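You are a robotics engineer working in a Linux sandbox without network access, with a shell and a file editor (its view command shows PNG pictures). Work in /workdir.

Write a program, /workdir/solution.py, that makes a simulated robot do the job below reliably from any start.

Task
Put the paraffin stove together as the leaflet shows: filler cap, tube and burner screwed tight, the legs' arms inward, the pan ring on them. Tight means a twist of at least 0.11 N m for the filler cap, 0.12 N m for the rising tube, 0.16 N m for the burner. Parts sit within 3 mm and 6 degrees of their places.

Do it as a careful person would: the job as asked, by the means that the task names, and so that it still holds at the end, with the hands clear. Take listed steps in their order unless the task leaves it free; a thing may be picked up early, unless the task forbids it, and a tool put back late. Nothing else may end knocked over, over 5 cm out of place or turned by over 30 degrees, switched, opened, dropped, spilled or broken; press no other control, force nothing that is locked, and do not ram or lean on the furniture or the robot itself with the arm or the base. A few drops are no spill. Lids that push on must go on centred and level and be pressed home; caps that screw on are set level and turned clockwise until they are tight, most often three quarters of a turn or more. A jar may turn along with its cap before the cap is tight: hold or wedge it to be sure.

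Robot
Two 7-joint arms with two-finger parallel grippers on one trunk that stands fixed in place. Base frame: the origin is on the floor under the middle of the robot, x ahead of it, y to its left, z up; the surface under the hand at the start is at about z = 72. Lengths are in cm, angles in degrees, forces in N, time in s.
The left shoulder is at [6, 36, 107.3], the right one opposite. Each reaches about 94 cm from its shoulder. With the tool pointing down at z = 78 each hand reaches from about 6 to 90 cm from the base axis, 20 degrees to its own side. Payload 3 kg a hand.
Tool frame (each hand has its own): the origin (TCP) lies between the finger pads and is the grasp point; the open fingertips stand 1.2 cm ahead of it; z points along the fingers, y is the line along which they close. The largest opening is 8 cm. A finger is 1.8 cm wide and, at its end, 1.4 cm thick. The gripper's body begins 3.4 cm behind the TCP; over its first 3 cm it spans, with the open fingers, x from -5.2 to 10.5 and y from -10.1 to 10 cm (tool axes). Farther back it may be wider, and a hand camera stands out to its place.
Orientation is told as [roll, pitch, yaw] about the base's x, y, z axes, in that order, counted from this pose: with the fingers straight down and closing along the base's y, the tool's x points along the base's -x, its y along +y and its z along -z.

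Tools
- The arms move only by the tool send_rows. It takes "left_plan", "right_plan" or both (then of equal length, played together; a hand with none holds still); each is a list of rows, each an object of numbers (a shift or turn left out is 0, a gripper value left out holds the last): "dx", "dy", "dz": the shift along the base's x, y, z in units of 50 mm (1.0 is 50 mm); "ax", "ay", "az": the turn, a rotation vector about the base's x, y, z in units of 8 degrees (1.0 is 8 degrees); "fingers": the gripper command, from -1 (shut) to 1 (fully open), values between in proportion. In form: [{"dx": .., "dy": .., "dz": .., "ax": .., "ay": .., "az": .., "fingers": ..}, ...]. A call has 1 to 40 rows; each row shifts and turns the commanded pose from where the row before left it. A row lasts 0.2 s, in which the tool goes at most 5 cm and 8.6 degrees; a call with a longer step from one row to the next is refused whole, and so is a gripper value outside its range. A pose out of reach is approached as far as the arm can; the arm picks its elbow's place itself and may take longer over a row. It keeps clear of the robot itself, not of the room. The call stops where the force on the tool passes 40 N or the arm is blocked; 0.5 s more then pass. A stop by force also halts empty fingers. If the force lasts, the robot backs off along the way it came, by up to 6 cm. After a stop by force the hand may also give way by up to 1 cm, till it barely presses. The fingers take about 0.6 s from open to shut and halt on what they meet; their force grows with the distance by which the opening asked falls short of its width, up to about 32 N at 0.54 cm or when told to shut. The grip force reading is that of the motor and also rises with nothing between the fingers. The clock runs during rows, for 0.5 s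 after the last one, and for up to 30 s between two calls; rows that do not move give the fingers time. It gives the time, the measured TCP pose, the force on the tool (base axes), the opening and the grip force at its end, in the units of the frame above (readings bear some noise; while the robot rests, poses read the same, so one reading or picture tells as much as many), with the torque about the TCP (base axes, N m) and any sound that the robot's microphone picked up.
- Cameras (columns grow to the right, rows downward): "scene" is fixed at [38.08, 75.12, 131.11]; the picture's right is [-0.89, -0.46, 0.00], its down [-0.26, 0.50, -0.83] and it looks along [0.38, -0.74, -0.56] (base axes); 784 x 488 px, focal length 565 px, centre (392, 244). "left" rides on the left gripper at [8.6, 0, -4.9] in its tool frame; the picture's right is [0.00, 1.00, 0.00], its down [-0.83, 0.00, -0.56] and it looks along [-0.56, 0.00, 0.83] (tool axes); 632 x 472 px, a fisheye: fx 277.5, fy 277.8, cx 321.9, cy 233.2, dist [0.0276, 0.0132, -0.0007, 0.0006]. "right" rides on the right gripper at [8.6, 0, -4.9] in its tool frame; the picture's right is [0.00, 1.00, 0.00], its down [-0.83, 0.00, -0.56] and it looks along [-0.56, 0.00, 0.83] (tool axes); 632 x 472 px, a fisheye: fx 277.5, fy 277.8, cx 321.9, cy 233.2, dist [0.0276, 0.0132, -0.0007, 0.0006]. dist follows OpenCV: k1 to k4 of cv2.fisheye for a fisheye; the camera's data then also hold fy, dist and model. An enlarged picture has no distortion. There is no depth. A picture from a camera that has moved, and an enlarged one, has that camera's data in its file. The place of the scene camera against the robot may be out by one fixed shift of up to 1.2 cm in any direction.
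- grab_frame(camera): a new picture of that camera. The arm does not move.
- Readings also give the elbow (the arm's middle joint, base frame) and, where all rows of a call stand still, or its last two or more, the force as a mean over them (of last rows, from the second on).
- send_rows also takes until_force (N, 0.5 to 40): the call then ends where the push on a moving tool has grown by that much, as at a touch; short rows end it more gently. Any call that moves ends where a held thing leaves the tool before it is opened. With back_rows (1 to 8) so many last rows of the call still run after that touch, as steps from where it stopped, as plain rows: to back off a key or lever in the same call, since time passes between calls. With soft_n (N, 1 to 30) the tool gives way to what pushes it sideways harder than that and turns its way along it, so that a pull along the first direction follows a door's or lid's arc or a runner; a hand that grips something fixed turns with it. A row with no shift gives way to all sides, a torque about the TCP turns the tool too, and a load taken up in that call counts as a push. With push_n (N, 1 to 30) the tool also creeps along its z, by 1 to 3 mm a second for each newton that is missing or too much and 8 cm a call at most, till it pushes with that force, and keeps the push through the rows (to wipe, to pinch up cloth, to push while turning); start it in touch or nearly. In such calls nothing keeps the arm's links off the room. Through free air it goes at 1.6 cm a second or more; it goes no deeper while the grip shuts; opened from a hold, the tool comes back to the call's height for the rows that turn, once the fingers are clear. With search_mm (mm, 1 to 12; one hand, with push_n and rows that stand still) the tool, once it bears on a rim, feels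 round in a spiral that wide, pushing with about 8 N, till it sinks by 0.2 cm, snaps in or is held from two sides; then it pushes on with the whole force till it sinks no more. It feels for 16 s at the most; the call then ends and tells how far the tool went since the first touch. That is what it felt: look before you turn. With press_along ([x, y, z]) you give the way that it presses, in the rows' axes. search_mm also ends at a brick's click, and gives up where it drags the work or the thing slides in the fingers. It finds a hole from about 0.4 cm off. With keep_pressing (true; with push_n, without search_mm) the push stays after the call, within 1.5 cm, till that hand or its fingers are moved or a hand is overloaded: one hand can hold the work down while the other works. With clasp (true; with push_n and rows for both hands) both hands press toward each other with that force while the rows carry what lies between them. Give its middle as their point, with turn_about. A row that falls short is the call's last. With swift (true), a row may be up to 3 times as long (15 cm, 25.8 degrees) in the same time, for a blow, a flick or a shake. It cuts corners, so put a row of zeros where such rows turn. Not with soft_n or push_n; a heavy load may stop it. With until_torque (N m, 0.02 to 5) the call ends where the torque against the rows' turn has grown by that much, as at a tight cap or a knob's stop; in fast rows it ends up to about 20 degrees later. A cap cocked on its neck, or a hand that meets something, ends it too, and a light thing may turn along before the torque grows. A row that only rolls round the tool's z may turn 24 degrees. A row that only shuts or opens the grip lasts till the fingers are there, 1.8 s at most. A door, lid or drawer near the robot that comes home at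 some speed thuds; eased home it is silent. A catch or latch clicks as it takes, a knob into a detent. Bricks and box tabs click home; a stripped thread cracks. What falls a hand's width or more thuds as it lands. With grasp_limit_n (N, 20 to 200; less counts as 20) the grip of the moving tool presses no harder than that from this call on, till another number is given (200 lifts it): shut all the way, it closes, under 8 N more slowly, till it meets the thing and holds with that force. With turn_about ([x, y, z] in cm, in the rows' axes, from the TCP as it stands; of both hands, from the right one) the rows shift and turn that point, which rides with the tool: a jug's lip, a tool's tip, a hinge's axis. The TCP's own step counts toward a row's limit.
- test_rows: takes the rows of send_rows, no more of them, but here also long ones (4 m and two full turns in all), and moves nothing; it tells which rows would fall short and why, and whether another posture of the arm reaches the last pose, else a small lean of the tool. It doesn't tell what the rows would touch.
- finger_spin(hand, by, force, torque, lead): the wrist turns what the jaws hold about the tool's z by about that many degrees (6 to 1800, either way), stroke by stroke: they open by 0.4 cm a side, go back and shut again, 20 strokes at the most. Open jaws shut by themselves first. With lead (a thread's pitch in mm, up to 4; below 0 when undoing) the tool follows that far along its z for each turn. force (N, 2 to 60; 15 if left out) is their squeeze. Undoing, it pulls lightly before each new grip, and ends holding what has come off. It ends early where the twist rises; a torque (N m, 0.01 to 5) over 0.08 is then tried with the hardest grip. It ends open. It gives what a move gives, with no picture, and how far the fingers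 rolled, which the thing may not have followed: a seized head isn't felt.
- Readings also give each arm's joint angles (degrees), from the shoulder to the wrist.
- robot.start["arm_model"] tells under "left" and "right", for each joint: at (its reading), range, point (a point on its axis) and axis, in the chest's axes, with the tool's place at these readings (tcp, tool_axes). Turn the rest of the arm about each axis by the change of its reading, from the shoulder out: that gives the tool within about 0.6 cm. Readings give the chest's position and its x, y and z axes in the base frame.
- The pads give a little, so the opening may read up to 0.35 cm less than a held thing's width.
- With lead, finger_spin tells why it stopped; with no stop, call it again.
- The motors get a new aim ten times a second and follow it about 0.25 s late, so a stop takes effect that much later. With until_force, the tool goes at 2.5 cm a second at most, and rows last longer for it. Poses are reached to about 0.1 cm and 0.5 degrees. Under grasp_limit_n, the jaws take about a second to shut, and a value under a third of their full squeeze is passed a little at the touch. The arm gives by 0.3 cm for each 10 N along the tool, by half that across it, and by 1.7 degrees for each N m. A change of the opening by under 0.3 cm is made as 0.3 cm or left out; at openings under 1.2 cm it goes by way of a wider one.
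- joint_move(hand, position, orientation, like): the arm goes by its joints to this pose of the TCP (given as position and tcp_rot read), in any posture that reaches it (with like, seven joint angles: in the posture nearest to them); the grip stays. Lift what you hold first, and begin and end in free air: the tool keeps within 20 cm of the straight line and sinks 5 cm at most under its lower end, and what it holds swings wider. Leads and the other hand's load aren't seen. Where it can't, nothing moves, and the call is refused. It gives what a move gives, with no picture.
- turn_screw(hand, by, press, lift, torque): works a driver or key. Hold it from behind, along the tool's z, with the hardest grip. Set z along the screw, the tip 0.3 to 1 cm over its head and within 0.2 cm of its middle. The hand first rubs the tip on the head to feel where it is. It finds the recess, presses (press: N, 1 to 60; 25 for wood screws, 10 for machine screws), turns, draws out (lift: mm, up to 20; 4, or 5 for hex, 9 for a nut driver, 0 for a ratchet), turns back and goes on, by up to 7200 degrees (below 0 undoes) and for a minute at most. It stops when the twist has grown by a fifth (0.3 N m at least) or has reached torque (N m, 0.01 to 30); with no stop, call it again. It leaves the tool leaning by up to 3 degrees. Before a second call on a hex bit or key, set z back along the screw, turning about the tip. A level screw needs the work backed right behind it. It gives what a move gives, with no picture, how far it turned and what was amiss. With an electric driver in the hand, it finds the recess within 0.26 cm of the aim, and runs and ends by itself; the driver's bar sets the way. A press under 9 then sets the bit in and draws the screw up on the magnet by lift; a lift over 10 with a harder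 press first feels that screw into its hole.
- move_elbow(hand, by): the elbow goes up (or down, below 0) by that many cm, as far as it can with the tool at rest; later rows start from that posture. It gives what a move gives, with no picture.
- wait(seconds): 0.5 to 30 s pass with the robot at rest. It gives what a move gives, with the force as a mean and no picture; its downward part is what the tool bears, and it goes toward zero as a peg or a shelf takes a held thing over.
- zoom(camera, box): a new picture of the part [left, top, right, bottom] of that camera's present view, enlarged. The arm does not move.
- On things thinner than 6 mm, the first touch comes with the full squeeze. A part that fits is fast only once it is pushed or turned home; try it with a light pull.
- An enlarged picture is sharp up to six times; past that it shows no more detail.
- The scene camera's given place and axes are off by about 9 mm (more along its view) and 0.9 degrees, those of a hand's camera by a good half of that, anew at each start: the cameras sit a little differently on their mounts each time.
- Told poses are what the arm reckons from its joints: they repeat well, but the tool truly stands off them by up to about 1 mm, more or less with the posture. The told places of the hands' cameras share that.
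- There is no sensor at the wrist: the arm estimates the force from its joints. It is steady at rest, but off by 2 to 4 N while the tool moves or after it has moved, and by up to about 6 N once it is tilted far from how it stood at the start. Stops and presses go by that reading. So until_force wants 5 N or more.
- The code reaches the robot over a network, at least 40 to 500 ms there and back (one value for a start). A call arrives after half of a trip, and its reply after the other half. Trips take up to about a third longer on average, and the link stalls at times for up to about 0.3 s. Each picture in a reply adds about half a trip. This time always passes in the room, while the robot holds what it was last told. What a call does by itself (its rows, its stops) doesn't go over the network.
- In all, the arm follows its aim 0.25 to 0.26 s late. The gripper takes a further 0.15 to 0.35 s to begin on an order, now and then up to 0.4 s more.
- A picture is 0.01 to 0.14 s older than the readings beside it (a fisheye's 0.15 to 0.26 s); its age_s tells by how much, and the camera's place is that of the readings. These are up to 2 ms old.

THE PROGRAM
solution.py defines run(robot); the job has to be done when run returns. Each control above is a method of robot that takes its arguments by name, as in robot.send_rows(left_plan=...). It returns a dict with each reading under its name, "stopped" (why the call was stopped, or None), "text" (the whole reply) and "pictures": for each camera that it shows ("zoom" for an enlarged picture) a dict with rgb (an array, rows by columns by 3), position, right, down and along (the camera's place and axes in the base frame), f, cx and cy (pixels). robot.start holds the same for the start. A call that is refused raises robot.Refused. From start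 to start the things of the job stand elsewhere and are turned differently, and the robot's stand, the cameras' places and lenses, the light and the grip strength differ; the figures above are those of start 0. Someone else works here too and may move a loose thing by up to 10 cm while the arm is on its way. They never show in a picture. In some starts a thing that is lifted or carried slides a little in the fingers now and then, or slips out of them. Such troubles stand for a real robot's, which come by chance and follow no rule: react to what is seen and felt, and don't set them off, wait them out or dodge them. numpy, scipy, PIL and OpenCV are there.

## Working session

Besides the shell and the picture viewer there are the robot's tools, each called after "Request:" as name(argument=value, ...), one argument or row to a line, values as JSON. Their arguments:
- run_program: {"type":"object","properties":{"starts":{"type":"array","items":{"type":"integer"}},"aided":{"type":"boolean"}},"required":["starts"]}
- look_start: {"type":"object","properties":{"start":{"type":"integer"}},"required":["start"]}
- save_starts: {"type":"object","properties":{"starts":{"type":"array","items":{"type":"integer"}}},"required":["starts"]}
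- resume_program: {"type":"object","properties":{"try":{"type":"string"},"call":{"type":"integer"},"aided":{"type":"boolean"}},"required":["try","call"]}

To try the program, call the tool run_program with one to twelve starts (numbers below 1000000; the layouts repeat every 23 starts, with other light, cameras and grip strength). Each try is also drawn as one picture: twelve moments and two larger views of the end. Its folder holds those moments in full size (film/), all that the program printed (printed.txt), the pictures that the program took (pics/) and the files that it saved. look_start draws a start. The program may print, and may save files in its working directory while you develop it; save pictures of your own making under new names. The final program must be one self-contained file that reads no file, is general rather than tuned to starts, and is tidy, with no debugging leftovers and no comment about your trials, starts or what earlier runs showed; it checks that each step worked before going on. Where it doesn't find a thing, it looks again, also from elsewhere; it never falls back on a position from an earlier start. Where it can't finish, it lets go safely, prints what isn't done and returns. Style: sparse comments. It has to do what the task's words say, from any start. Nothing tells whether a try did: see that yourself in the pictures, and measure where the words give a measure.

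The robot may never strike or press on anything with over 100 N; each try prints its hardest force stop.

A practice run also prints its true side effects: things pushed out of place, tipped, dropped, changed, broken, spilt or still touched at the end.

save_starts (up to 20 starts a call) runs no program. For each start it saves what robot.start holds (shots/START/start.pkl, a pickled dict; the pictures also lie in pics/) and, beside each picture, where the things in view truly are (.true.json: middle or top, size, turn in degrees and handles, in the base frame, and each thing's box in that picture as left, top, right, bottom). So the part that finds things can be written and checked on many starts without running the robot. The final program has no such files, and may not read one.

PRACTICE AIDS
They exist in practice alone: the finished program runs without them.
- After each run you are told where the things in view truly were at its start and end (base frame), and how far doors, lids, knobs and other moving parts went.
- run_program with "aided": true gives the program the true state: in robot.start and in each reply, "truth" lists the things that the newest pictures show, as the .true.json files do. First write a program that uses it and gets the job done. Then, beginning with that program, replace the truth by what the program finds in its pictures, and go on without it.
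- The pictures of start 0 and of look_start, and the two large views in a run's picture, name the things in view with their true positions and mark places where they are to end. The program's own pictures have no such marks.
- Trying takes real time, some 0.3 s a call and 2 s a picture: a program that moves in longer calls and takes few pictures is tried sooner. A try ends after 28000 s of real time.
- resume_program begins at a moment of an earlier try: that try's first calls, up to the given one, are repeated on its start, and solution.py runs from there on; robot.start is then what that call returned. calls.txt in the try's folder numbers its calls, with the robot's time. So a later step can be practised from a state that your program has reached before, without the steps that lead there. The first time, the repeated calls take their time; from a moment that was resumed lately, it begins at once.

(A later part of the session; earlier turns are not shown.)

View /tmp/a.png

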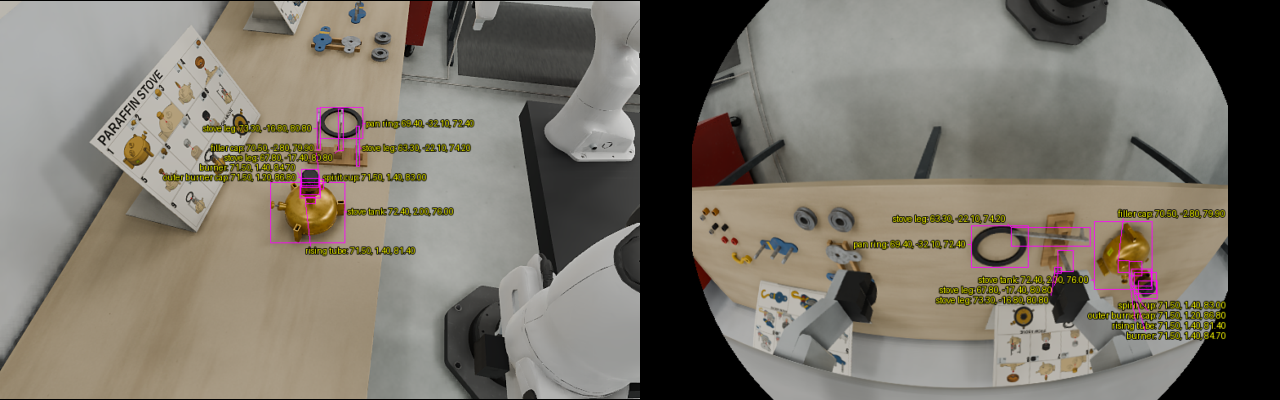

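```bash
cd /workdir/dev; wc -l p*.py; cat p0_head.py p1_vision.py
```

```text
   83 p0_head.py
  248 p1_vision.py
   67 p2_models.py
  165 p3_arm.py
  147 p4_find.py
  132 p5_plan.py
  289 p6_bench.py
  322 p7_hands.py
  263 p8_job.py
   25 p9_run.py
 1741 total
"""Assembles the paraffin stove in the order of its leaflet. Lengths in cm, angles in degrees."""
import collections
import copy
import functools
import itertools

import cv2
import numpy as np
from scipy import ndimage
from scipy.spatial import cKDTree
from scipy.spatial.transform import Rotation

EX, EY, EZ = np.eye(3)
DOWN = np.diag([-1.0, 1.0, -1.0])
TABLE = 72.0


def rot(vector):
    return Rotation.from_rotvec(np.asarray(vector, float), degrees=True).as_matrix()


def rotvec(R):
    return Rotation.from_matrix(R[..., :3, :3]).as_rotvec(degrees=True)


def pose(p=(0, 0, 0), R=np.eye(3)):
    T = np.eye(4)
    T[:3, :3], T[:3, 3] = R, p
    return T


def flat(x, y, z, yaw=0.0):
    return pose((x, y, z), rot(EZ * yaw))


def apply(T, P):
    return np.asarray(P, float) @ T[:3, :3].T + T[:3, 3]


def shifted(T, d):
    return pose(T[:3, 3] + d, T[:3, :3])


def nudged(T, twist):
    return pose(T[:3, 3] + twist[:3], rot(twist[3:]) @ T[:3, :3])


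inv, norm = np.linalg.inv, np.linalg.norm


def unit(v):
    return v / np.maximum(norm(v, axis=-1, keepdims=True), 1e-12)


def heading(v):
    return np.degrees(np.arctan2(v[1], v[0]))


def angle(a, b):
    return np.degrees(np.arccos(np.clip(unit(a) @ unit(b), -1, 1)))


def turned(T, pivot, vector):
    return pose(pivot, rot(vector)) @ shifted(T, -pivot)


def swung(T, pivot, point, seen):
    """T turned about a pivot, so that one of its points moves toward where it was seen."""
    return turned(T, pivot, unit(np.cross(point - pivot, seen - pivot)) * angle(point - pivot, seen - pivot))


def first(items):
    return items[0]


def second(items):
    return items[1]


def wrap(a, period=360.0):
    return (a + period / 2) % period - period / 2


# ---------------------------------------------------------------- pictures and edge fitting

class View:
    """A picture with its camera's pose T (columns: right, down, along)."""

    def __init__(self, picture, T):
        self.picture, self.T = picture, T
        self.eye = T[:3, 3]
        self.rgb = picture["rgb"]
        self.f = np.array([picture["f"], picture.get("fy", picture["f"])])
        self.centre = np.array([picture["cx"], picture["cy"]]) - 0.5
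        self.dist = picture["dist"] if picture.get("model") == "fisheye" else None
        self.smooth = cv2.GaussianBlur(self.rgb.astype(np.float32), (0, 0), 0.7)

    def project(self, P):
        q = (P - self.eye) @ self.T[:3, :3]
        if self.dist is None:
            return self.centre + self.f * q[..., :2] / np.maximum(q[..., 2:], 0.1)
        r = np.maximum(norm(q[..., :2], axis=-1, keepdims=True), 1e-9)
        t = np.arctan2(r, q[..., 2:])
        k1, k2, k3, k4 = self.dist
        t2 = t * t
        return self.centre + self.f * q[..., :2] / r * t * (1 + t2 * (k1 + t2 * (k2 + t2 * (k3 + t2 * k4))))

    def inside(self, uv, margin=3):
        h, w = self.rgb.shape[:2]
        ok = (uv[..., 0] > margin) & (uv[..., 0] < w - 1 - margin) & (uv[..., 1] > margin) & (uv[..., 1] < h - 1 - margin)
        if self.dist is not None:
            ok &= norm(uv - self.centre, axis=-1) < 305
        return ok

    def sample(self, uv):
        uv = uv.astype(np.float32)
        return cv2.remap(self.smooth, uv[..., 0], uv[..., 1], cv2.INTER_LINEAR, borderMode=cv2.BORDER_REPLICATE)

    def scale(self, P):
        """Pixels per cm at P."""
        return self.f[0] / norm(P - self.eye)

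    def silhouette(self, faces):
        mask = np.zeros(self.rgb.shape[:2], np.uint8)
        ahead = ((faces - self.eye) @ self.T[:3, 2]).min(1) > 0.5
        for corners in np.rint(self.project(faces[ahead]) * 8).astype(np.int32):
            cv2.fillConvexPoly(mask, corners, 1, shift=3)
        return mask


class Mesh:
    """Solids as (vertices, faces); its creases and outline are the edges that a picture shows."""

    def __init__(self, *solids, wires=(), short_edges=1.0):
        vertices, triangles, edges = [], [], []
        for V, faces in solids:
            base, sides = len(vertices), {}
            vertices += list(V)
            for face in faces:
                Q = V[list(face)]
                n = unit(np.cross(Q, np.roll(Q, -1, 0)).sum(0))
                triangles += [(base + face[0], base + a, base + b) for a, b in zip(face[1:], face[2:])]
                for a, b in zip(face, face[1:] + face[:1]):
                    sides.setdefault((min(a, b), max(a, b)), []).append(n)
            edges += [(base + a, base + b, n[0], n[-1]) for (a, b), n in sides.items()]
        for a, b in wires:
            edges.append((len(vertices), len(vertices) + 1, np.zeros(3), np.zeros(3)))
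            vertices += [a, b]
        self.V = np.array(vertices, float)
        self.triangles = np.array(triangles, int).reshape(-1, 3)
        self.a, self.b, self.n0, self.n1 = (np.array(column) for column in zip(*edges))
        self.wire = ~self.n0.any(1)
        self.crease = (self.n0 * self.n1).sum(1) < np.cos(np.radians(33))
        self.focus = np.zeros(3), np.inf
        self.weight = np.where(norm(self.V[self.a] - self.V[self.b], axis=1) < 0.55, short_edges, 1.0)

    def near(self, point, radius):
        """The same mesh, with only the edges within a ball counting."""
        part = copy.copy(self)
        part.focus = point, radius
        return part

    def faces_at(self, T):
        return apply(T, self.V)[self.triangles]

    def cloud(self):
        """Points all over the surface, about 0.4 cm apart."""
        points = []
        for a, b, c in self.V[self.triangles]:
            n = int(max(norm(b - a), norm(c - a), norm(c - b)) / 0.3) + 1
            i, j = np.triu_indices(n + 1)
            points.append(a + np.outer(i / n, b - a) + np.outer(1 - j / n, c - a))
        points = np.concatenate(points)
        return points[np.unique(np.rint(points / 0.4), axis=0, return_index=True)[1]]

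    def edge_points(self, T, view, blockers=(), gap=7.0):
        """Evenly spaced visible edge points, as vertex pairs and the fractions between them."""
        eye = apply(inv(T), view.eye)
        sight = eye - self.V[self.a]
        front0, front1 = (self.n0 * sight).sum(1) > 0, (self.n1 * sight).sum(1) > 0
        shown = np.flatnonzero((front0 != front1) | (self.crease & front0) | self.wire)
        V = apply(T, self.V)
        uv = view.project(V)
        length = np.minimum(norm(uv[self.a[shown]] - uv[self.b[shown]], axis=1), 900) * self.weight[shown]
        ends = np.cumsum(length)
        at = np.arange(gap / 2, ends[-1], gap)
        k = np.searchsorted(ends, at)
        s = 1 - (ends[k] - at) / length[k]
        a, b, outline = self.a[shown[k]], self.b[shown[k]], (front0 != front1)[shown[k]] | self.wire[shown[k]]
        P = V[a] + s[:, None] * (V[b] - V[a])
        ok = view.inside(view.project(P)) & ((P - view.eye) @ view.T[:3, 2] > 1)
        ok &= norm(P - apply(T, self.focus[0]), axis=1) < self.focus[1]
        ok[ok] = ~hidden(P[ok], view.eye, np.concatenate([V[self.triangles], *blockers]))
        return a[ok], b[ok], s[ok], outline[ok]


def hidden(P, eye, triangles):
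    A = triangles - eye
    normal = np.cross(A[:, 1] - A[:, 0], A[:, 2] - A[:, 0])
    front = (normal * A[:, 0]).sum(1) < -1e-9
    A, normal, D = A[front], normal[front], P - eye
    hit = np.ones((len(P), len(A)), bool)
    for i in range(3):
        hit &= D @ np.cross(A[:, i], A[:, (i + 1) % 3]).T <= 1e-9
    rows, cols = np.nonzero(hit)
    t = (normal[cols] * A[cols, 0]).sum(1) / np.minimum((normal[cols] * D[rows]).sum(1), -1e-12)
    out = np.zeros(len(P), bool)
    out[rows[(1 - t) * norm(D[rows], axis=1) > 0.04]] = True
    return out


def lathe(profile, sides=48, T=np.eye(4)):
    """Solid of revolution from (radius, height) pairs, counter-clockwise in that plane."""
    phi = (np.arange(sides) + 0.5) * 2 * np.pi / sides
    V, rings = [], []
    for r, z in profile:
        rings.append([len(V) + (i if r else 0) for i in range(sides)])
        V += [(r * np.cos(p), r * np.sin(p), z) for p in (phi if r else phi[:1])]
    if profile[0] == profile[-1]:
        rings[-1] = rings[0]
    faces = [list(dict.fromkeys([lo[i - 1], lo[i], hi[i], hi[i - 1]]))
             for lo, hi in zip(rings, rings[1:]) for i in range(sides)]
    return apply(T, V), faces


def stack(rectangles, T=np.eye(4)):
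    """Solid through rectangles (half x, half y, height), closed at both ends."""
    V = [(sx * x, sy * y, z) for x, y, z in rectangles for sx, sy in ((1, 1), (-1, 1), (-1, -1), (1, -1))]
    top = len(V) - 4
    faces = [[k + (i + 3) % 4, k + i, k + 4 + i, k + 4 + (i + 3) % 4] for k in range(0, top, 4) for i in range(4)]
    return apply(T, V), faces + [[3, 2, 1, 0], [top, top + 1, top + 2, top + 3]]


def box(low, high):
    low, high = np.array(low, float), np.array(high, float)
    x, y, z = (high - low) / 2
    return stack([(x, y, -z), (x, y, z)], pose((low + high) / 2))


def sheet(outline, half):
    """Flat part from its (x, z) outline, counter-clockwise, all of it in sight of its first corner."""
    n = len(outline)
    V = np.array([(x, y, z) for y in (-half, half) for x, z in outline])
    faces = [[i, (i - 1) % n, n + (i - 1) % n, n + i] for i in range(n)]
    return V, faces + [list(range(n)), [n] + list(range(2 * n - 1, n, -1))]


class Probe:
    """Edge strength of a picture along the normals of a mesh's edge points."""

    def __init__(self, mesh, T, view, reach, blockers=()):
        self.view, self.reach = view, reach
        gap = np.clip(0.1 * view.scale(T[:3, 3]), 3.0, 7.0)
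        self.a, self.b, self.s, self.outline = mesh.edge_points(T, view, blockers, gap)
        V = apply(T, mesh.V)
        self.P = self.points(V)
        self.uv = view.project(self.P)
        along = unit(view.project(self.P + 0.02 * unit(V[self.b] - V[self.a])) - self.uv)
        self.normal = along[:, ::-1] * (1, -1)
        self.steps = np.arange(-reach, reach + 1.0)
        self.slope = np.zeros((len(self.P), len(self.steps)))
        if len(self.P):
            line = self.uv[:, None] + self.normal[:, None] * np.arange(-reach - 1, reach + 2.0)[:, None]
            colour = sum(view.sample(line + k * along[:, None]) for k in (-2.4, -1.2, 0, 1.2, 2.4)) / 5
            self.slope = norm(colour[:, 2:] - colour[:, :-2], axis=2) / 2

    def points(self, V):
        return V[self.a] + self.s[:, None] * (V[self.b] - V[self.a])

    def offsets(self, P):
        return ((self.view.project(P) - self.uv) * self.normal).sum(-1)

    def jacobian(self, origin):
        arm = self.P - origin
        moves = [np.broadcast_to(e, arm.shape) for e in np.eye(3)] + [np.cross(e, arm) * np.pi / 180 for e in np.eye(3)]
        return np.stack([self.offsets(self.P + 0.01 * m) / 0.01 for m in moves], 1)

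    def peaks(self):
        """Strength (0 to 1) and exact place of each local maximum."""
        g = self.slope
        left, right = np.roll(g, 1, 1), np.roll(g, -1, 1)
        top = (g >= left) & (g > right)
        top[:, [0, -1]] = False
        place = self.steps + np.where(top, 0.5 * (right - left) / np.maximum(2 * g - left - right, 1e-6), 0)
        return top * g * g / (g * g + 9.0), place


def fit(mesh, T, views, spread, blockers=(), search=0.0):
    """Moves a mesh onto the edges in the views. spread is the doubt in x, y, z and the three turns;
    search (cm) first tries shifts that wide. Returns the pose and the share of edges that match."""
    spread = np.maximum(np.array(spread, float), 1e-4)
    scale = max(view.scale(T[:3, 3]) for view in views)

    def probes(reach):
        found = [Probe(mesh, T, view, reach, blockers) for view in views]
        J = np.concatenate([p.jacobian(T[:3, 3]) for p in found])
        strength, place = (np.concatenate(c) for c in zip(*(p.peaks() for p in found)))
        return J, strength, place

    if search:
        reach = int(search * scale * 1.3) + 6
        J, strength, _ = probes(reach)
        if len(J) < 12:
            return T, 0.0
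        step = max(search / 14, 1.5 / scale)
        field = ndimage.gaussian_filter1d(strength, max(1.0, 0.6 * step * scale), axis=1)
        weak = np.linalg.eigh((J[:, :3] * spread[:3]).T @ (J[:, :3] * spread[:3]))[1]
        axes = [unit(spread[:3] * weak[:, i]) for i in (2, 1, 0)]
        ticks = np.arange(-search, search + 1e-6, step)
        depths = np.linspace(-search, search, 7) if spread[:3].min() > 0.1 else [0.0]
        shifts = np.array(list(itertools.product(ticks, ticks, depths))) @ np.array(axes)
        index = np.clip(np.rint(shifts @ J[:, :3].T).astype(int) + reach, 0, 2 * reach)
        T = shifted(T, shifts[field[np.arange(len(J)), index].sum(1).argmax()])
    moved = np.zeros(6)
    for widths in ((7, 5, 4), (4, 3, 2.2), (2.2, 1.5, 1.2), (1.2, 1.0, 1.0)):
        J, strength, place = probes(int(2.5 * widths[0]) + 3)
        if len(J) < 12:
            return T, 0.0
        delta, rows = np.zeros(6), np.arange(len(J))
        for width in np.repeat(widths, 2):
            miss = place - (J @ delta)[:, None]
            pull = strength * np.exp(-0.5 * (miss / width) ** 2)
            best = pull.argmax(1)
            w = pull[rows, best] / (2.0 * width) ** 2
            delta = np.linalg.solve((J.T * w) @ J + np.diag(spread ** -2),
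                                    (J.T * w) @ place[rows, best] - moved * spread ** -2)
        T, moved = nudged(T, delta), moved + delta
    return T, float((strength * np.exp(-0.5 * (miss / 1.5) ** 2)).max(1).mean())
```

```bash
cd /workdir/dev; cat p2_models.py p3_arm.py
```

```text
# ---------------------------------------------------------------- shapes of the things

SOCKET_RADIUS, SOCKET_FLOOR, SOCKET_TOP, SOCKET_ANGLES = 7.04, 2.0, 5.0, (90, 210, 330)
FILLER_AT = (0.0, -4.3)


def tank_mesh():
    dome = [(4.45 + 1.74 * np.cos(t), 4.27 + 2.0 * np.sin(t)) for t in np.linspace(0, 1.3, 7)]
    pump = [(0, 0), (0.9, 0), (0.9, 1.25), (1.04, 1.25), (1.04, 2.06), (0.2, 2.06), (0.2, 3.2), (0.9, 3.34), (0.9, 3.55), (0, 3.8)]
    socket = [(0.82, 0.52, 0), (0.855, 0.555, SOCKET_TOP), (0.72, 0.42, SOCKET_TOP), (0.57, 0.27, 4.7)]
    return Mesh(
        lathe([(0, 1.54), (6.265, 1.54), (6.265, 1.7), (6.19, 1.9)] + dome + [(0, 6.5)]),
        lathe([(0, 6), (1.2, 6), (1.2, 7.0), (0.385, 7.0), (0.385, 7.85), (0.29, 8.0), (0, 8.0)], 24),
        lathe([(0, 5.3), (1.1, 5.3), (1.1, 7.2), (0.48, 7.2), (0.48, 7.92), (0.4, 8.1), (0, 8.1)], 24, pose((*FILLER_AT, 0))),
        lathe(pump, 20, flat(0, 0, 0, 30) @ pose((5.6, 0, 4.65), rot((0, 68, 0)))),
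        *[stack(socket, flat(0, 0, 0, a) @ pose((SOCKET_RADIUS, 0, 0))) for a in SOCKET_ANGLES])


def pad_edges(opening):
    lines = []
    for side in (1, -1):
        for ends in (((0.741, 0.15, 1.083), (0.741, 0.85, 1.083)), ((0.865, 0.954, 0.85), (0.865, 0.954, -0.45)),
                     ((0.78, 0.811, -0.584), (-0.72, 0.811, -0.584)), ((-0.807, 0.12, -0.584), (-0.807, 0.75, -0.584))):
            lines.append([(x, side * (opening / 2 + y), z) for x, y, z in ends])
    return Mesh(wires=lines)


def finger_faces(opening):
    """Slightly oversized fingers and palm, as what hides things from the hand's camera."""
    solids = [box((-2.2, -10.2, -10), (2.2, 10.2, -3.3))]
    for side in (1, -1):
        for low, high in (((-0.95, -0.04, -0.66), (0.95, 1.6, 1.3)), ((-1.0, 0.75, -1.6), (1.0, 2.4, -0.5)),
                          ((-1.1, 1.2, -3.4), (1.1, 2.9, -1.5))):
            y = sorted(side * (opening / 2 + v) for v in (low[1], high[1]))
            solids.append(box((low[0], y[0], low[2]), (high[0], y[1], high[2])))
    return Mesh(*solids).faces_at(np.eye(4))


PROFILES = {
    "filler cap": (12, [(0, 1.0), (0.52, 1.0), (0.52, 0), (1.1, 0), (1.1, 1.2), (0.8, 1.4), (0, 1.4)]),
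    "rising tube": (12, [(0, 1.2), (0.43, 1.2), (0.43, 0.08), (0.52, 0), (1.1, 0), (1.1, 2.2), (0.75, 2.4), (0.75, 3.2),
                         (0.9, 3.2), (0.9, 3.4), (0.385, 3.4), (0.385, 4.5), (0.29, 4.7), (0, 4.7)]),
    "spirit cup": (48, [(0.45, 0), (2.0, 0), (2.2, 0.2), (2.2, 1.2), (2.05, 1.2), (2.05, 0.5), (2.02, 0.4), (1.95, 0.33), (1.85, 0.3),
                        (0.45, 0.3), (0.45, 0)]),
    "burner": (48, [(0, 1.2), (0.43, 1.2), (0.43, 0), (1.3, 0), (1.3, 1.6), (2.1, 2.1), (2.1, 3.2), (0.8, 3.2), (0.8, 3.85),
                    (0.65, 4.0), (0, 4.0)]),
    "inner cap": (48, [(0, 1.0), (0.9, 1.0), (0.9, 0), (1.25, 0), (1.25, 1.15), (1.1, 1.3), (0, 1.3)]),
    "outer cap": (48, [(0, 1.5), (1.4, 1.5), (1.4, 0), (1.8, 0), (1.8, 1.55), (1.4, 1.8), (0, 1.8)]),
    "pan ring": (48, [(4.8, 0), (6.2, 0), (6.2, 0.77), (4.8, 0.77), (4.8, 0)]),
}
MESHES = {name: Mesh(lathe(profile, sides)) for name, (sides, profile) in PROFILES.items()}
MESHES["tank"] = tank_mesh()
LEGS = ("first leg", "second leg", "third leg")
MESHES.update(dict.fromkeys(LEGS, Mesh(sheet([(-0.5, 14.1), (-0.5, 0), (0.5, 0), (0.5, 16), (-0.1, 16), (-0.5, 15.5),
                                              (-0.5, 15.2), (-3.4, 15.2), (-3.4, 14.7)], 0.2), short_edges=3.0)))
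SLOTS = [pose((0, y, 0.8)) for y in (-5.5, 0, 5.5)]
MESHES["holder"] = Mesh(box((-3, -8, 0), (3, 8, 0.8)),
                        *[stack([(1.4, 1.1, 0), (1.4, 1.1, 2.8), (0.68, 0.38, 2.8), (0.57, 0.27, 2.5)], T) for T in SLOTS])

SMALL = ("filler cap", "rising tube", "spirit cup", "burner", "inner cap", "outer cap")
ORDER = SMALL + LEGS + ("pan ring",)
SOCKETS = [flat(0, 0, 0, a) @ pose((SOCKET_RADIUS, 0, SOCKET_FLOOR)) for a in SOCKET_ANGLES]
SEATS = {"filler cap": (*FILLER_AT, 7.2), "rising tube": (0, 0, 7.0), "spirit cup": (0, 0, 10.4), "burner": (0, 0, 10.7),
         "inner cap": (0, 0, 13.9), "outer cap": (0, 0, 13.9), "pan ring": (0, 0, 17.2)}
TINTS = {"inner cap": "cool", "outer cap": "dark", "pan ring": "dark", **dict.fromkeys(LEGS, "cool")}


# ---------------------------------------------------------------- one arm

SHOULDERS = {"left": np.array([6.0, 36.0, 107.3]), "right": np.array([6.0, -36.0, 107.3])}
ROLL_RANGE = {"left": (-195.0, 105.0), "right": (-105.0, 195.0)}
FULL_REACH = 71.9


def wrist(side, p, z):
    """Distance from the shoulder to the wrist, and the way from the tool's axis to the wrist."""
    to_shoulder = SHOULDERS[side] - (p - 20.7 * z)
    way = unit(to_shoulder - (to_shoulder @ z) * z)
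    return norm(to_shoulder - 8.8 * way), way


def roll_of(side, T):
    """The last joint's angle, roughly, counted anticlockwise from above."""
    z, way = T[:3, 2], wrist(side, T[:3, 3], T[:3, 2])[1]
    middle = np.mean(ROLL_RANGE[side])
    return middle + wrap(np.degrees(np.arctan2(-np.cross(way, T[:3, 0]) @ z, way @ T[:3, 0])) - middle)


def with_roll(side, p, z, roll):
    x = rot(-z * roll) @ wrist(side, p, z)[1]
    return pose(p, np.column_stack([x, np.cross(z, x), z]))


class Arm:
    def __init__(self, robot, side, readings):
        self.robot, self.side, self.readings = robot, side, readings
        self.aim = self.T
        picture = self.call("grab_frame", camera=side)["pictures"][side]
        self.mount = inv(self.T) @ pose(picture["position"], Rotation.from_matrix(
            np.column_stack([picture["right"], picture["down"], picture["along"]])).as_matrix())
        self.lens = View(picture, np.eye(4))

    def reading(self, name):
        return np.array(self.readings[f"{self.side}_{name}"], float)

    @property
    def T(self):
        return pose(self.reading("position"), Rotation.from_euler("xyz", self.reading("tcp_rot"), degrees=True).as_matrix() @ DOWN)

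    @property
    def opening(self):
        return float(self.reading("opening"))

    @property
    def squeeze(self):
        return float(self.reading("grasp_force"))

    def call(self, name, **arguments):
        reply = getattr(self.robot, name)(**arguments)
        self.readings.update(reply)
        return reply

    def rows(self, poses, opening=None):
        rows, last = [], self.aim
        for T in poses:
            step = np.r_[(T[:3, 3] - last[:3, 3]) / 5, rotvec(T[:3, :3] @ last[:3, :3].T) / 8]
            rows.append(dict(zip(("dx", "dy", "dz", "ax", "ay", "az"), map(float, step))))
            last = T
        if opening is not None:
            rows[0]["fingers"] = float(np.clip(opening / 4 - 1, -1, 1))
        return rows

    def follow(self, poses, opening=None, **options):
        """Sends the tool through the poses; returns why it stopped early, if it did."""
        for i in range(0, len(poses), 40):
            part = poses[i:i + 40]
            stopped = self.call("send_rows", **{f"{self.side}_plan": self.rows(part, opening)}, **options)["stopped"]
            off = inv(part[-1]) @ self.T
            self.aim = self.T if stopped or norm(off[:3, 3]) > 0.16 or norm(rotvec(off)) > 0.9 else part[-1]
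            if stopped:
                return stopped
        return None

    def between(self, A, B, step=4.0, turn=7.5):
        """Poses from A to B on a straight line, the last joint keeping within its range."""
        rolls = roll_of(self.side, A), roll_of(self.side, B)

        def at(s):
            p = A[:3, 3] + s * (B[:3, 3] - A[:3, 3])
            return with_roll(self.side, p, unit(A[:3, 2] + s * (B[:3, 2] - A[:3, 2])), rolls[0] + s * (rolls[1] - rolls[0]))

        def straight(s):
            return nudged(A, s * np.r_[B[:3, 3] - A[:3, 3], rotvec(B[:3, :3] @ A[:3, :3].T)])

        if abs(rolls[1] - rolls[0]) < 60:
            at = straight
        count = max(1, int(np.ceil(norm(B[:3, 3] - A[:3, 3]) / step)))
        while True:
            poses = [at(s) for s in np.linspace(0, 1, count + 1)]
            widest = max(norm(rotvec(P[:3, :3] @ Q[:3, :3].T)) for P, Q in zip(poses, poses[1:]))
            if widest <= turn:
                return poses[1:]
            count = max(count + 1, int(count * widest / turn))

    def go(self, *targets, opening=None, step=4.0, turn=7.5, **options):
        poses = []
        for T in targets:
            poses += self.between(poses[-1] if poses else self.aim, T, step, turn)
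        return self.follow(poses, opening, **options)

    def settle(self, target):
        """Takes out the last fraction of a millimetre that the joints' friction leaves."""
        for _ in range(3):
            miss = np.r_[target[:3, 3] - self.T[:3, 3], rotvec(target[:3, :3] @ self.T[:3, :3].T)]
            if norm(miss[:3] * (1, 1, 0.5)) < 0.03 and norm(miss[3:]) < 0.3 or norm(miss) > 3:
                break
            self.follow([nudged(self.aim, 0.8 * miss)])

    def can_reach(self, *targets):
        poses = [self.aim]
        for T in targets:
            poses += self.between(poses[-1], T, 25, 60)
        return "fall short" not in self.robot.test_rows(**{f"{self.side}_plan": self.rows(poses[1:41])})["text"]

    def grip(self, opening, **options):
        self.follow([self.aim], opening, **options)

    def frame(self):
        return View(self.call("grab_frame", camera=self.side)["pictures"][self.side], self.T @ self.mount)

    def look(self, point, radius):
        """An enlarged picture of a ball around a point in the base frame."""
        camera = self.T @ self.mount
        q = apply(inv(camera), point)
        u, v = self.lens.project(q) + 0.5
        half = float(np.clip(self.lens.f[0] * np.arcsin(min(radius / norm(q), 0.8)), 53, 200))
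        u, v = float(np.clip(u, half, 632 - half)), float(np.clip(v, half, 472 - half))
        reply = self.call("zoom", camera=self.side, box=[u - half, v - half, u + half, v + half])
        return View(reply["pictures"]["zoom"], camera)

    def blockers(self):
        return apply(self.T, finger_faces(self.opening))

    def calibrate(self):
        """Finds the camera's true seat on the hand from its view of the open finger pads."""
        T, half = self.T, self.opening / 2
        self.mount = pose(-pad_shift(View(self.frame().picture, self.mount), half)) @ self.mount
        views = [self.look(apply(T, (0, side * (half + 0.5), 0.2)), 1.9) for side in (1, -1)]
        pads, doubt = pad_edges(self.opening), (1, 1, 1, 1.5, 1.5, 1.5)
        found, score = fit(pads, fit(pads, T, views, doubt, search=0.3)[0], views, doubt)
        if score > 0.7:
            self.mount = inv(found) @ T @ self.mount
        return score


def pad_shift(view, half):
    """Where the dark pads seem to be in the tool's frame, to a millimetre or so."""
    along, across = (-0.4, 0, 0.4, 0.8), (-0.6, 0, 0.6)
    dark = [(0.865, y, z) for y in (0.45, 0.83) for z in along] + [(x, y, -0.584) for x in across for y in (0.2, 0.68)]
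    light = ([(0.865, 1.1, z) for z in along] + [(x, 0.96, -0.6) for x in across]
             + [(0.85, y, 1.28) for y in (0.3, 0.7)] + [(-1.1, y, -0.584) for y in (0.2, 0.6)])
    P = np.array([(x, side * (half + y), z) for x, y, z in dark + light for side in (1, -1)])
    sign = np.repeat([-1 / len(dark)] * len(dark) + [1 / len(light)] * len(light), 2)
    level = 0.45 * np.median(view.smooth[100:400, 100:530])
    best = np.zeros(3)
    for ticks in (np.arange(-2.1, 2.11, 0.14), np.arange(-0.2, 0.21, 0.04)):
        shifts = best + np.array(list(itertools.product(ticks, repeat=3)))
        grey = view.sample(view.project(shifts[:, None] + P)).mean(-1)
        best = shifts[(np.tanh(2.5 * (grey / level - 1)) @ sign).argmax()]
    return best
```

```bash
cd /workdir/dev; cat p4_find.py p5_plan.py
```

```text
# ---------------------------------------------------------------- finding things on the table

CELL = 0.25
GRID = np.stack(np.meshgrid(np.arange(44, 108, CELL), np.arange(-60, 66, CELL), TABLE, indexing="ij"), -1)[:, :, 0]
LYING, UPSIDE_DOWN = rot((0, 90, 0)), rot((180, 0, 0))


def middle(name):
    V = MESHES[name].V
    return np.array([0, 0, V[:, 2].max() / 2])


def resting(name, R, x=0.0, y=0.0):
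    """Pose of a thing that rests on the table, turned by R, with its middle over (x, y)."""
    centre = R @ middle(name)
    return pose((x - centre[0], y - centre[1], TABLE - (MESHES[name].V @ R[2]).min()), R)


def postures(name, fallen):
    """The ways in which a thing may rest, each as the list of its headings."""
    def headings(R, span, step):
        return [rot(EZ * a) @ R for a in range(0, span, step)]

    if name == "tank":
        return [headings(np.eye(3), 360, 4)]
    if name == "holder":
        return [headings(np.eye(3), 180, 6)]
    if name in LEGS:
        return [headings(rot((side, 0, 0)), 360, 4) for side in (90, -90) if fallen]
    ways = [[np.eye(3)]]
    if name in SMALL and (fallen or name == "rising tube"):
        ways.append(headings(LYING, 360, 15))
    if fallen and name not in ("rising tube", "burner", "pan ring"):
        ways.append([UPSIDE_DOWN])
    return ways


def grown(mask, radius):
    return cv2.dilate(mask, cv2.getStructuringElement(cv2.MORPH_ELLIPSE, (2 * int(radius) + 1,) * 2))


@functools.cache
def stencils(name, fallen):
    """For each resting pose, the outline from above as a filter: positive on the thing, negative around it."""
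    half = int((norm(MESHES[name].V - middle(name), axis=1).max() + 1) / CELL)
    out = []
    for turns in postures(name, fallen):
        out.append([])
        for R in turns:
            mask = np.zeros((2 * half + 1,) * 2, np.uint8)
            for corners in np.rint((MESHES[name].faces_at(resting(name, R))[..., 1::-1] / CELL + half) * 8):
                cv2.fillConvexPoly(mask, corners.astype(np.int32), 1, shift=3)
            rim = grown(mask, 0.8 / CELL) - mask
            out[-1].append((R, np.float32(mask / mask.sum() - rim / rim.sum())))
    return out


class Overview:
    """A wide picture, sorted by how its colours differ from the table's."""

    def __init__(self, view, fingers):
        self.view, self.fingers, self.known = view, fingers, {}
        self.clear = 1 - grown(view.silhouette(fingers), 6)
        logs = np.log(view.smooth + 4)
        top = self.chart(self.clear, 0) * (abs(GRID[..., 0] - 74) < 14) * (abs(GRID[..., 1]) < 48) > 0.5
        warmth, light = (c - np.median(self.chart(c, 0)[top]) for c in (logs[..., 0] - logs[..., 2], logs[..., 1]))
        warm = np.clip((warmth - 0.09) / 0.14, 0, 1)
        self.tints = {"warm": warm, "cool": np.clip((-warmth - 0.05) / 0.09, 0, 1),
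                      "dark": np.clip((-light - 0.45) / 0.35, 0, 1) * (1 - warm)}

    def chart(self, image, height):
        """The image redrawn on a level plane at that height over the table."""
        uv = np.float32(self.view.project(GRID + EZ * height))
        return cv2.remap(np.float32(image), uv[..., 0], uv[..., 1], cv2.INTER_LINEAR)

    def cover(self, poses):
        """Marks the things at these poses, and no others, as accounted for."""
        self.known = {name: self.known.get(name) for name in poses}
        for name, T in poses.items():
            if not self.known[name]:
                faces = MESHES[name].faces_at(T)
                self.known[name] = faces, grown(self.view.silhouette(faces), 2)

    def blockers(self, name):
        return [self.fingers] + [faces for other, (faces, _) in self.known.items() if other != name]

    def open_for(self, name):
        masks = [mask for other, (_, mask) in self.known.items() if other != name]
        return self.clear & (1 - np.maximum.reduce(masks)) if masks else self.clear

    def share_seen(self, name, T):
        uv = self.view.project(apply(T, MESHES[name].cloud))
        u, v = np.int32(uv[self.view.inside(uv)]).T
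        return self.open_for(name)[v, u].sum() / len(uv)

    def contrast(self, name, T):
        """How much more of the thing's own colour lies within its outline than around it."""
        mask, seen = self.view.silhouette(MESHES[name].faces_at(T)), self.open_for(name)
        rim = grown(mask, 0.6 * self.view.scale(T[:3, 3])) - mask
        within, around = (self.tints[TINTS.get(name, "warm")][(m & seen) > 0] for m in (mask, rim))
        return within.mean() - around.mean() if len(within) and len(around) else 0.0

    def refit(self, name, T, search=0.8):
        T, score = fit(MESHES[name], T, [self.view], (0.6, 0.6, 0.02, 0, 0, 6), self.blockers(name), search)
        return score * self.contrast(name, T), name, T

    def guesses(self, name, fallen, region):
        """Rated poses within a region of the grid in which the thing could be what the picture shows."""
        tint = self.tints[TINTS.get(name, "warm")] * self.open_for(name)
        for posture in stencils(name, fallen):
            height = apply(resting(name, posture[0][0]), middle(name))[2] - TABLE
            chart = self.chart(tint, 0.8 if name == "holder" else height)
            match = np.array([cv2.filter2D(chart, -1, stencil) for _, stencil in posture])
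            best = match.max(0) * region
            peaks = np.argwhere((best == ndimage.maximum_filter(best, 13)) & (best > max(0.35, best.max() - 0.35)))
            for i, j in sorted(peaks, key=lambda at: -best[tuple(at)])[:4]:
                T = resting(name, posture[match[:, i, j].argmax()][0], *GRID[i, j, :2])
                if self.share_seen(name, T) < (0.9 if name == "tank" else 0.7):
                    continue
                guess = self.refit(name, T, 1.5 if name == "tank" else 0.8)
                yield guess
                if len(posture) > 1:
                    turns = [resting(name, R, *apply(guess[2], middle(name))[:2]) for R, _ in posture]
                    score = np.array([self.contrast(name, T) for T in turns])
                    tops = np.flatnonzero((score >= np.roll(score, 1)) & (score >= np.roll(score, -1)))
                    for k in sorted(tops, key=lambda k: -score[k])[:3]:
                        yield self.refit(name, turns[k])

    def bare_table(self):
        return self.chart(self.clear * (np.maximum.reduce(list(self.tints.values())) < 0.3), 0) > 0.5

    def leaflet_foot(self):
        """The frame of the line where the table's colour gives way to paper, with x pointing behind it."""
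        paper, table = self.chart(self.clear * self.tints["cool"], 0), self.bare_table()
        best = 0.0, None
        for x, yaw in itertools.product(np.arange(84, 105, 0.5), range(-12, 13, 2)):
            T = flat(x, 5, TABLE, yaw)
            before, behind = (cells(apply(T, np.outer(np.arange(-18, 19), EY) + EX * d)) for d in (-0.7, 0.7))
            best = max(best, ((table[before] * paper[behind]).mean(), T), key=lambda b: b[0])
        return best


def cells(P):
    index = np.rint((P[..., :2] - GRID[0, 0, :2]) / CELL).astype(int)
    return tuple(np.moveaxis(np.clip(index, 0, np.array(GRID.shape[:2]) - 1), -1, 0))


# ---------------------------------------------------------------- choosing grips and ways

SCREWED = ("filler cap", "rising tube", "burner")
BITES = {"filler cap": (0.7, 2.13), "rising tube": (1.8, 2.13), "spirit cup": (0.7, 4.4), "burner": (3.0, 4.2),
         "inner cap": (0.7, 2.5), "outer cap": (1.0, 3.6)}
STEEP, LEANING, SLANTED, CROSSWISE = ([tilt * way for tilt in tilts for way in (1, -1)]
                                      for tilts in ((10,), (18, 26, 31, 36), (42, 48, 52), (62, 74, 90, 106, 118, 132, 138)))
STEEP.append(0)
TILTS = STEEP + LEANING + SLANTED + CROSSWISE
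PAD_CORNERS = np.array([(x, 0, 1.25) for x in (-0.88, 0.88)])
BACK_OFF = 5.0
LET_GO = 0.9
SPIN_RADIUS = 12.6

Plan = collections.namedtuple("Plan", "cost side grip width start goal")


def holds(name):
    """Where the fingers may take a thing: a frame whose y is the closing line, the width there and a cost."""
    if name in SMALL:
        lengthwise = [pose(middle(name), LYING @ rot(EZ * turn)) for turn in (90, 270)]
        return [(pose((0, 0, BITES[name][0])), BITES[name][1], 0.0)] + [(T, 2 * T[2, 3], 1.5) for T in lengthwise]
    if name == "pan ring":
        return [(flat(0, 5.6, 0.4, turn), 1.41, 0.0) for turn in (0, 180)]
    if name == "tank":
        return ([(S @ flat(out, 0, 2.8, turn), 1.1, out) for S in SOCKETS for out in (0.28, 0.8) for turn in (0, 180)]
                + [(flat(*FILLER_AT, z, turn), 2.2, 4.0) for z in (7.75, 8.05) for turn in range(0, 360, 30)])
    return [(flat(x, 0, z, turn), width, cost) for turn in (90, 270)
            for x, z, width, cost in ((-1.45, 15.25, 3.9, 0), (-1.45, 15.6, 3.9, 1.5), (0, 12, 1, 3), (0, 8, 1, 3), (0, 3, 1, 4))]


def spins(name, T):
    """The poses that the thing can't be told from, as far as their y is level."""
    if name not in SMALL and name != "pan ring":
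        return [T]
    if abs(T[2, 2]) < 0.99:
        return [T @ flat(0, 0, 0, heading(T[2, :2]) + a) for a in (0, 180)]
    return [T @ flat(0, 0, 0, a) for a in range(0, 360, 30 if PROFILES[name][0] == 12 else 15)]


def hand_boxes(opening, swept=0.0):
    boxes = [((-3.2, -10.3, -11), (3.2, 10.3, -3.4)), ((0, -2.4, -9.2), (11.3, 2.4, -3.9)),
             ((-5.4, -3, -9), (0, 3, -4.3)), ((-5, -5, -25), (5, 5, -9))]
    for x, near, far, back, tip in ((1.1, 1.0, 2.7, -3.4, -1.8), (1.0, 0.7, 2.1, -1.8, -0.6), (0.88, 0, 1.45, -0.6, 1.25)):
        boxes += [((-x, opening / 2 + near, back), (x, opening / 2 + far, tip)),
                  ((-x, -opening / 2 - far, back), (x, -opening / 2 - near, tip))]
    return np.array(boxes) - [(0, 0, swept), (0, 0, 0)]


def box_gaps(T, boxes, cloud):
    local = np.float32(apply(inv(T), cloud))
    local = local[((local > boxes[:, 0].min(0) - 3) & (local < boxes[:, 1].max(0) + 3)).all(1), None]
    outside = np.maximum(np.maximum(np.float32(boxes[:, 0]) - local, local - np.float32(boxes[:, 1])), 0)
    return np.sqrt((outside * outside).sum(-1).min(0, initial=9.0))


class Room:
    """The table and a cloud of points on all that a hand must keep clear of."""

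    def __init__(self, cloud):
        self.cloud, self.tree = cloud, cKDTree(cloud)

    def gaps(self, side, T, boxes):
        """Clearance of the forearm and of each of the hand's boxes, from the things and from the table."""
        joint = T[:3, 3] - 20.7 * T[:3, 2]
        length, way = wrist(side, T[:3, 3], T[:3, 2])
        across = np.cross(way, T[:3, 2])
        joint = joint + 8.8 * way
        rise = 0.5 * np.sqrt(max(0.0, 1 - (length / FULL_REACH) ** 2))
        forearm = unit(unit(SHOULDERS[side] - joint) + EZ * rise)
        balls = np.array([joint + a * forearm + b * across for a in (0, 8, 16, 24) for b in (-4, 4)])
        things = np.r_[self.tree.query(balls)[0].min() - 6, box_gaps(T, boxes, self.cloud)]
        lowest = apply(T, boxes.mean(1))[:, 2] - (boxes[:, 1] - boxes[:, 0]) / 2 @ abs(T[2, :3])
        return things, np.r_[balls[:, 2].min() - 6, lowest] - TABLE

    def cost(self, side, T, boxes):
        """How awkward a pose is for the arm; infinite where it can't be taken."""
        spare = FULL_REACH - wrist(side, T[:3, 3], T[:3, 2])[0]
        low, high = ROLL_RANGE[side]
        play = min(roll_of(side, T) - low, high - roll_of(side, T))
        if spare < 0.5 or play < 0:
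            return np.inf
        things, table = self.gaps(side, T, boxes)
        if min(things[:5].min(), table[:5].min()) < 0.5 or min(things.min(), table.min()) < 0.08:
            return np.inf
        near = np.r_[np.minimum(things, table)[:5] / 2.5, things[5:] / 0.8]
        return ((np.clip(1 - near, 0, 1) ** 2).sum() * 2 + 2 * max(0, 1 - spare / 6) ** 2 + max(0, 1.5 - spare) + max(0, 1 - play / 50) ** 2
                + abs(roll_of(side, T)) / 400 + (angle(T[:3, 2], -EZ) / 45) ** 2)


def raised(name, grip, T):
    """The grip, moved up just enough for the fingertips to clear what the thing rests on in the pose T."""
    floor = max(TABLE, apply(T, MESHES[name].V)[:, 2].min())
    height = apply(T @ grip, PAD_CORNERS)[:, 2].min() - floor
    return shifted(grip, T[2, :3] * max(0.0, (0.17 if name in SMALL else 0.12) - height))


def plans(name, T, goals, room, tilts=TILTS, riders=()):
    """The ways to take a thing at T and put it at one of the goals, best first."""
    found, own = [], np.concatenate([MESHES[name].cloud, *riders])
    starts, ends = spins(name, T), [S for goal in goals for S in spins(name, goal)]
    for (hold, width, extra), tilt in itertools.product(holds(name), tilts):
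        grip = hold @ pose(R=rot(EY * tilt) @ DOWN)
        from_above = [[S for S in poses if (S @ grip)[2, 2] < -0.55] for poses in (starts, ends)]
        if not all(from_above):
            continue
        for poses in from_above:
            grip = raised(name, grip, poses[0])
        if box_gaps(grip, hand_boxes(width + 0.6, BACK_OFF), own).min() < 0.12:
            continue
        taking, leaving = hand_boxes(width + 1.4, BACK_OFF), hand_boxes(width + LET_GO, BACK_OFF)
        for side in SHOULDERS:
            picks = [(room.cost(side, S @ grip, taking), S) for S in from_above[0]]
            picks = [p for p in picks if p[0] < np.inf]
            places = [(room.cost(side, S @ grip, leaving), S) for S in from_above[1]] if picks else []
            pairs = [(a + b + extra + 0.5 * bool(tilt % 90) + abs(roll_of(side, A @ grip) - roll_of(side, B @ grip)) / 300, A, B)
                     for a, A in sorted(picks, key=first)[:4] for b, B in sorted(places, key=first)[:4] if b < np.inf]
            found += [Plan(cost, side, grip, width, A, B) for cost, A, B in sorted(pairs, key=first)[:2]]
    return sorted(found, key=first)


def strain(side, P):
    """By how much an arm with its fingers straight down would reach past its easy range at the points P."""
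    return np.maximum(norm(P[..., :2] - SHOULDERS[side][:2], axis=-1) - 73, 0)


def view_pose(point, distance, elevation, azimuth):
    """The tool's pose from which its camera looks straight at a point."""
    R = rot(EZ * azimuth) @ rot(EY * (elevation - 55.8)) @ DOWN
    return pose(np.array(point) - R @ (distance * np.array([-0.562, 0, 0.827]) + (8.6, 0, -4.9)), R)
```

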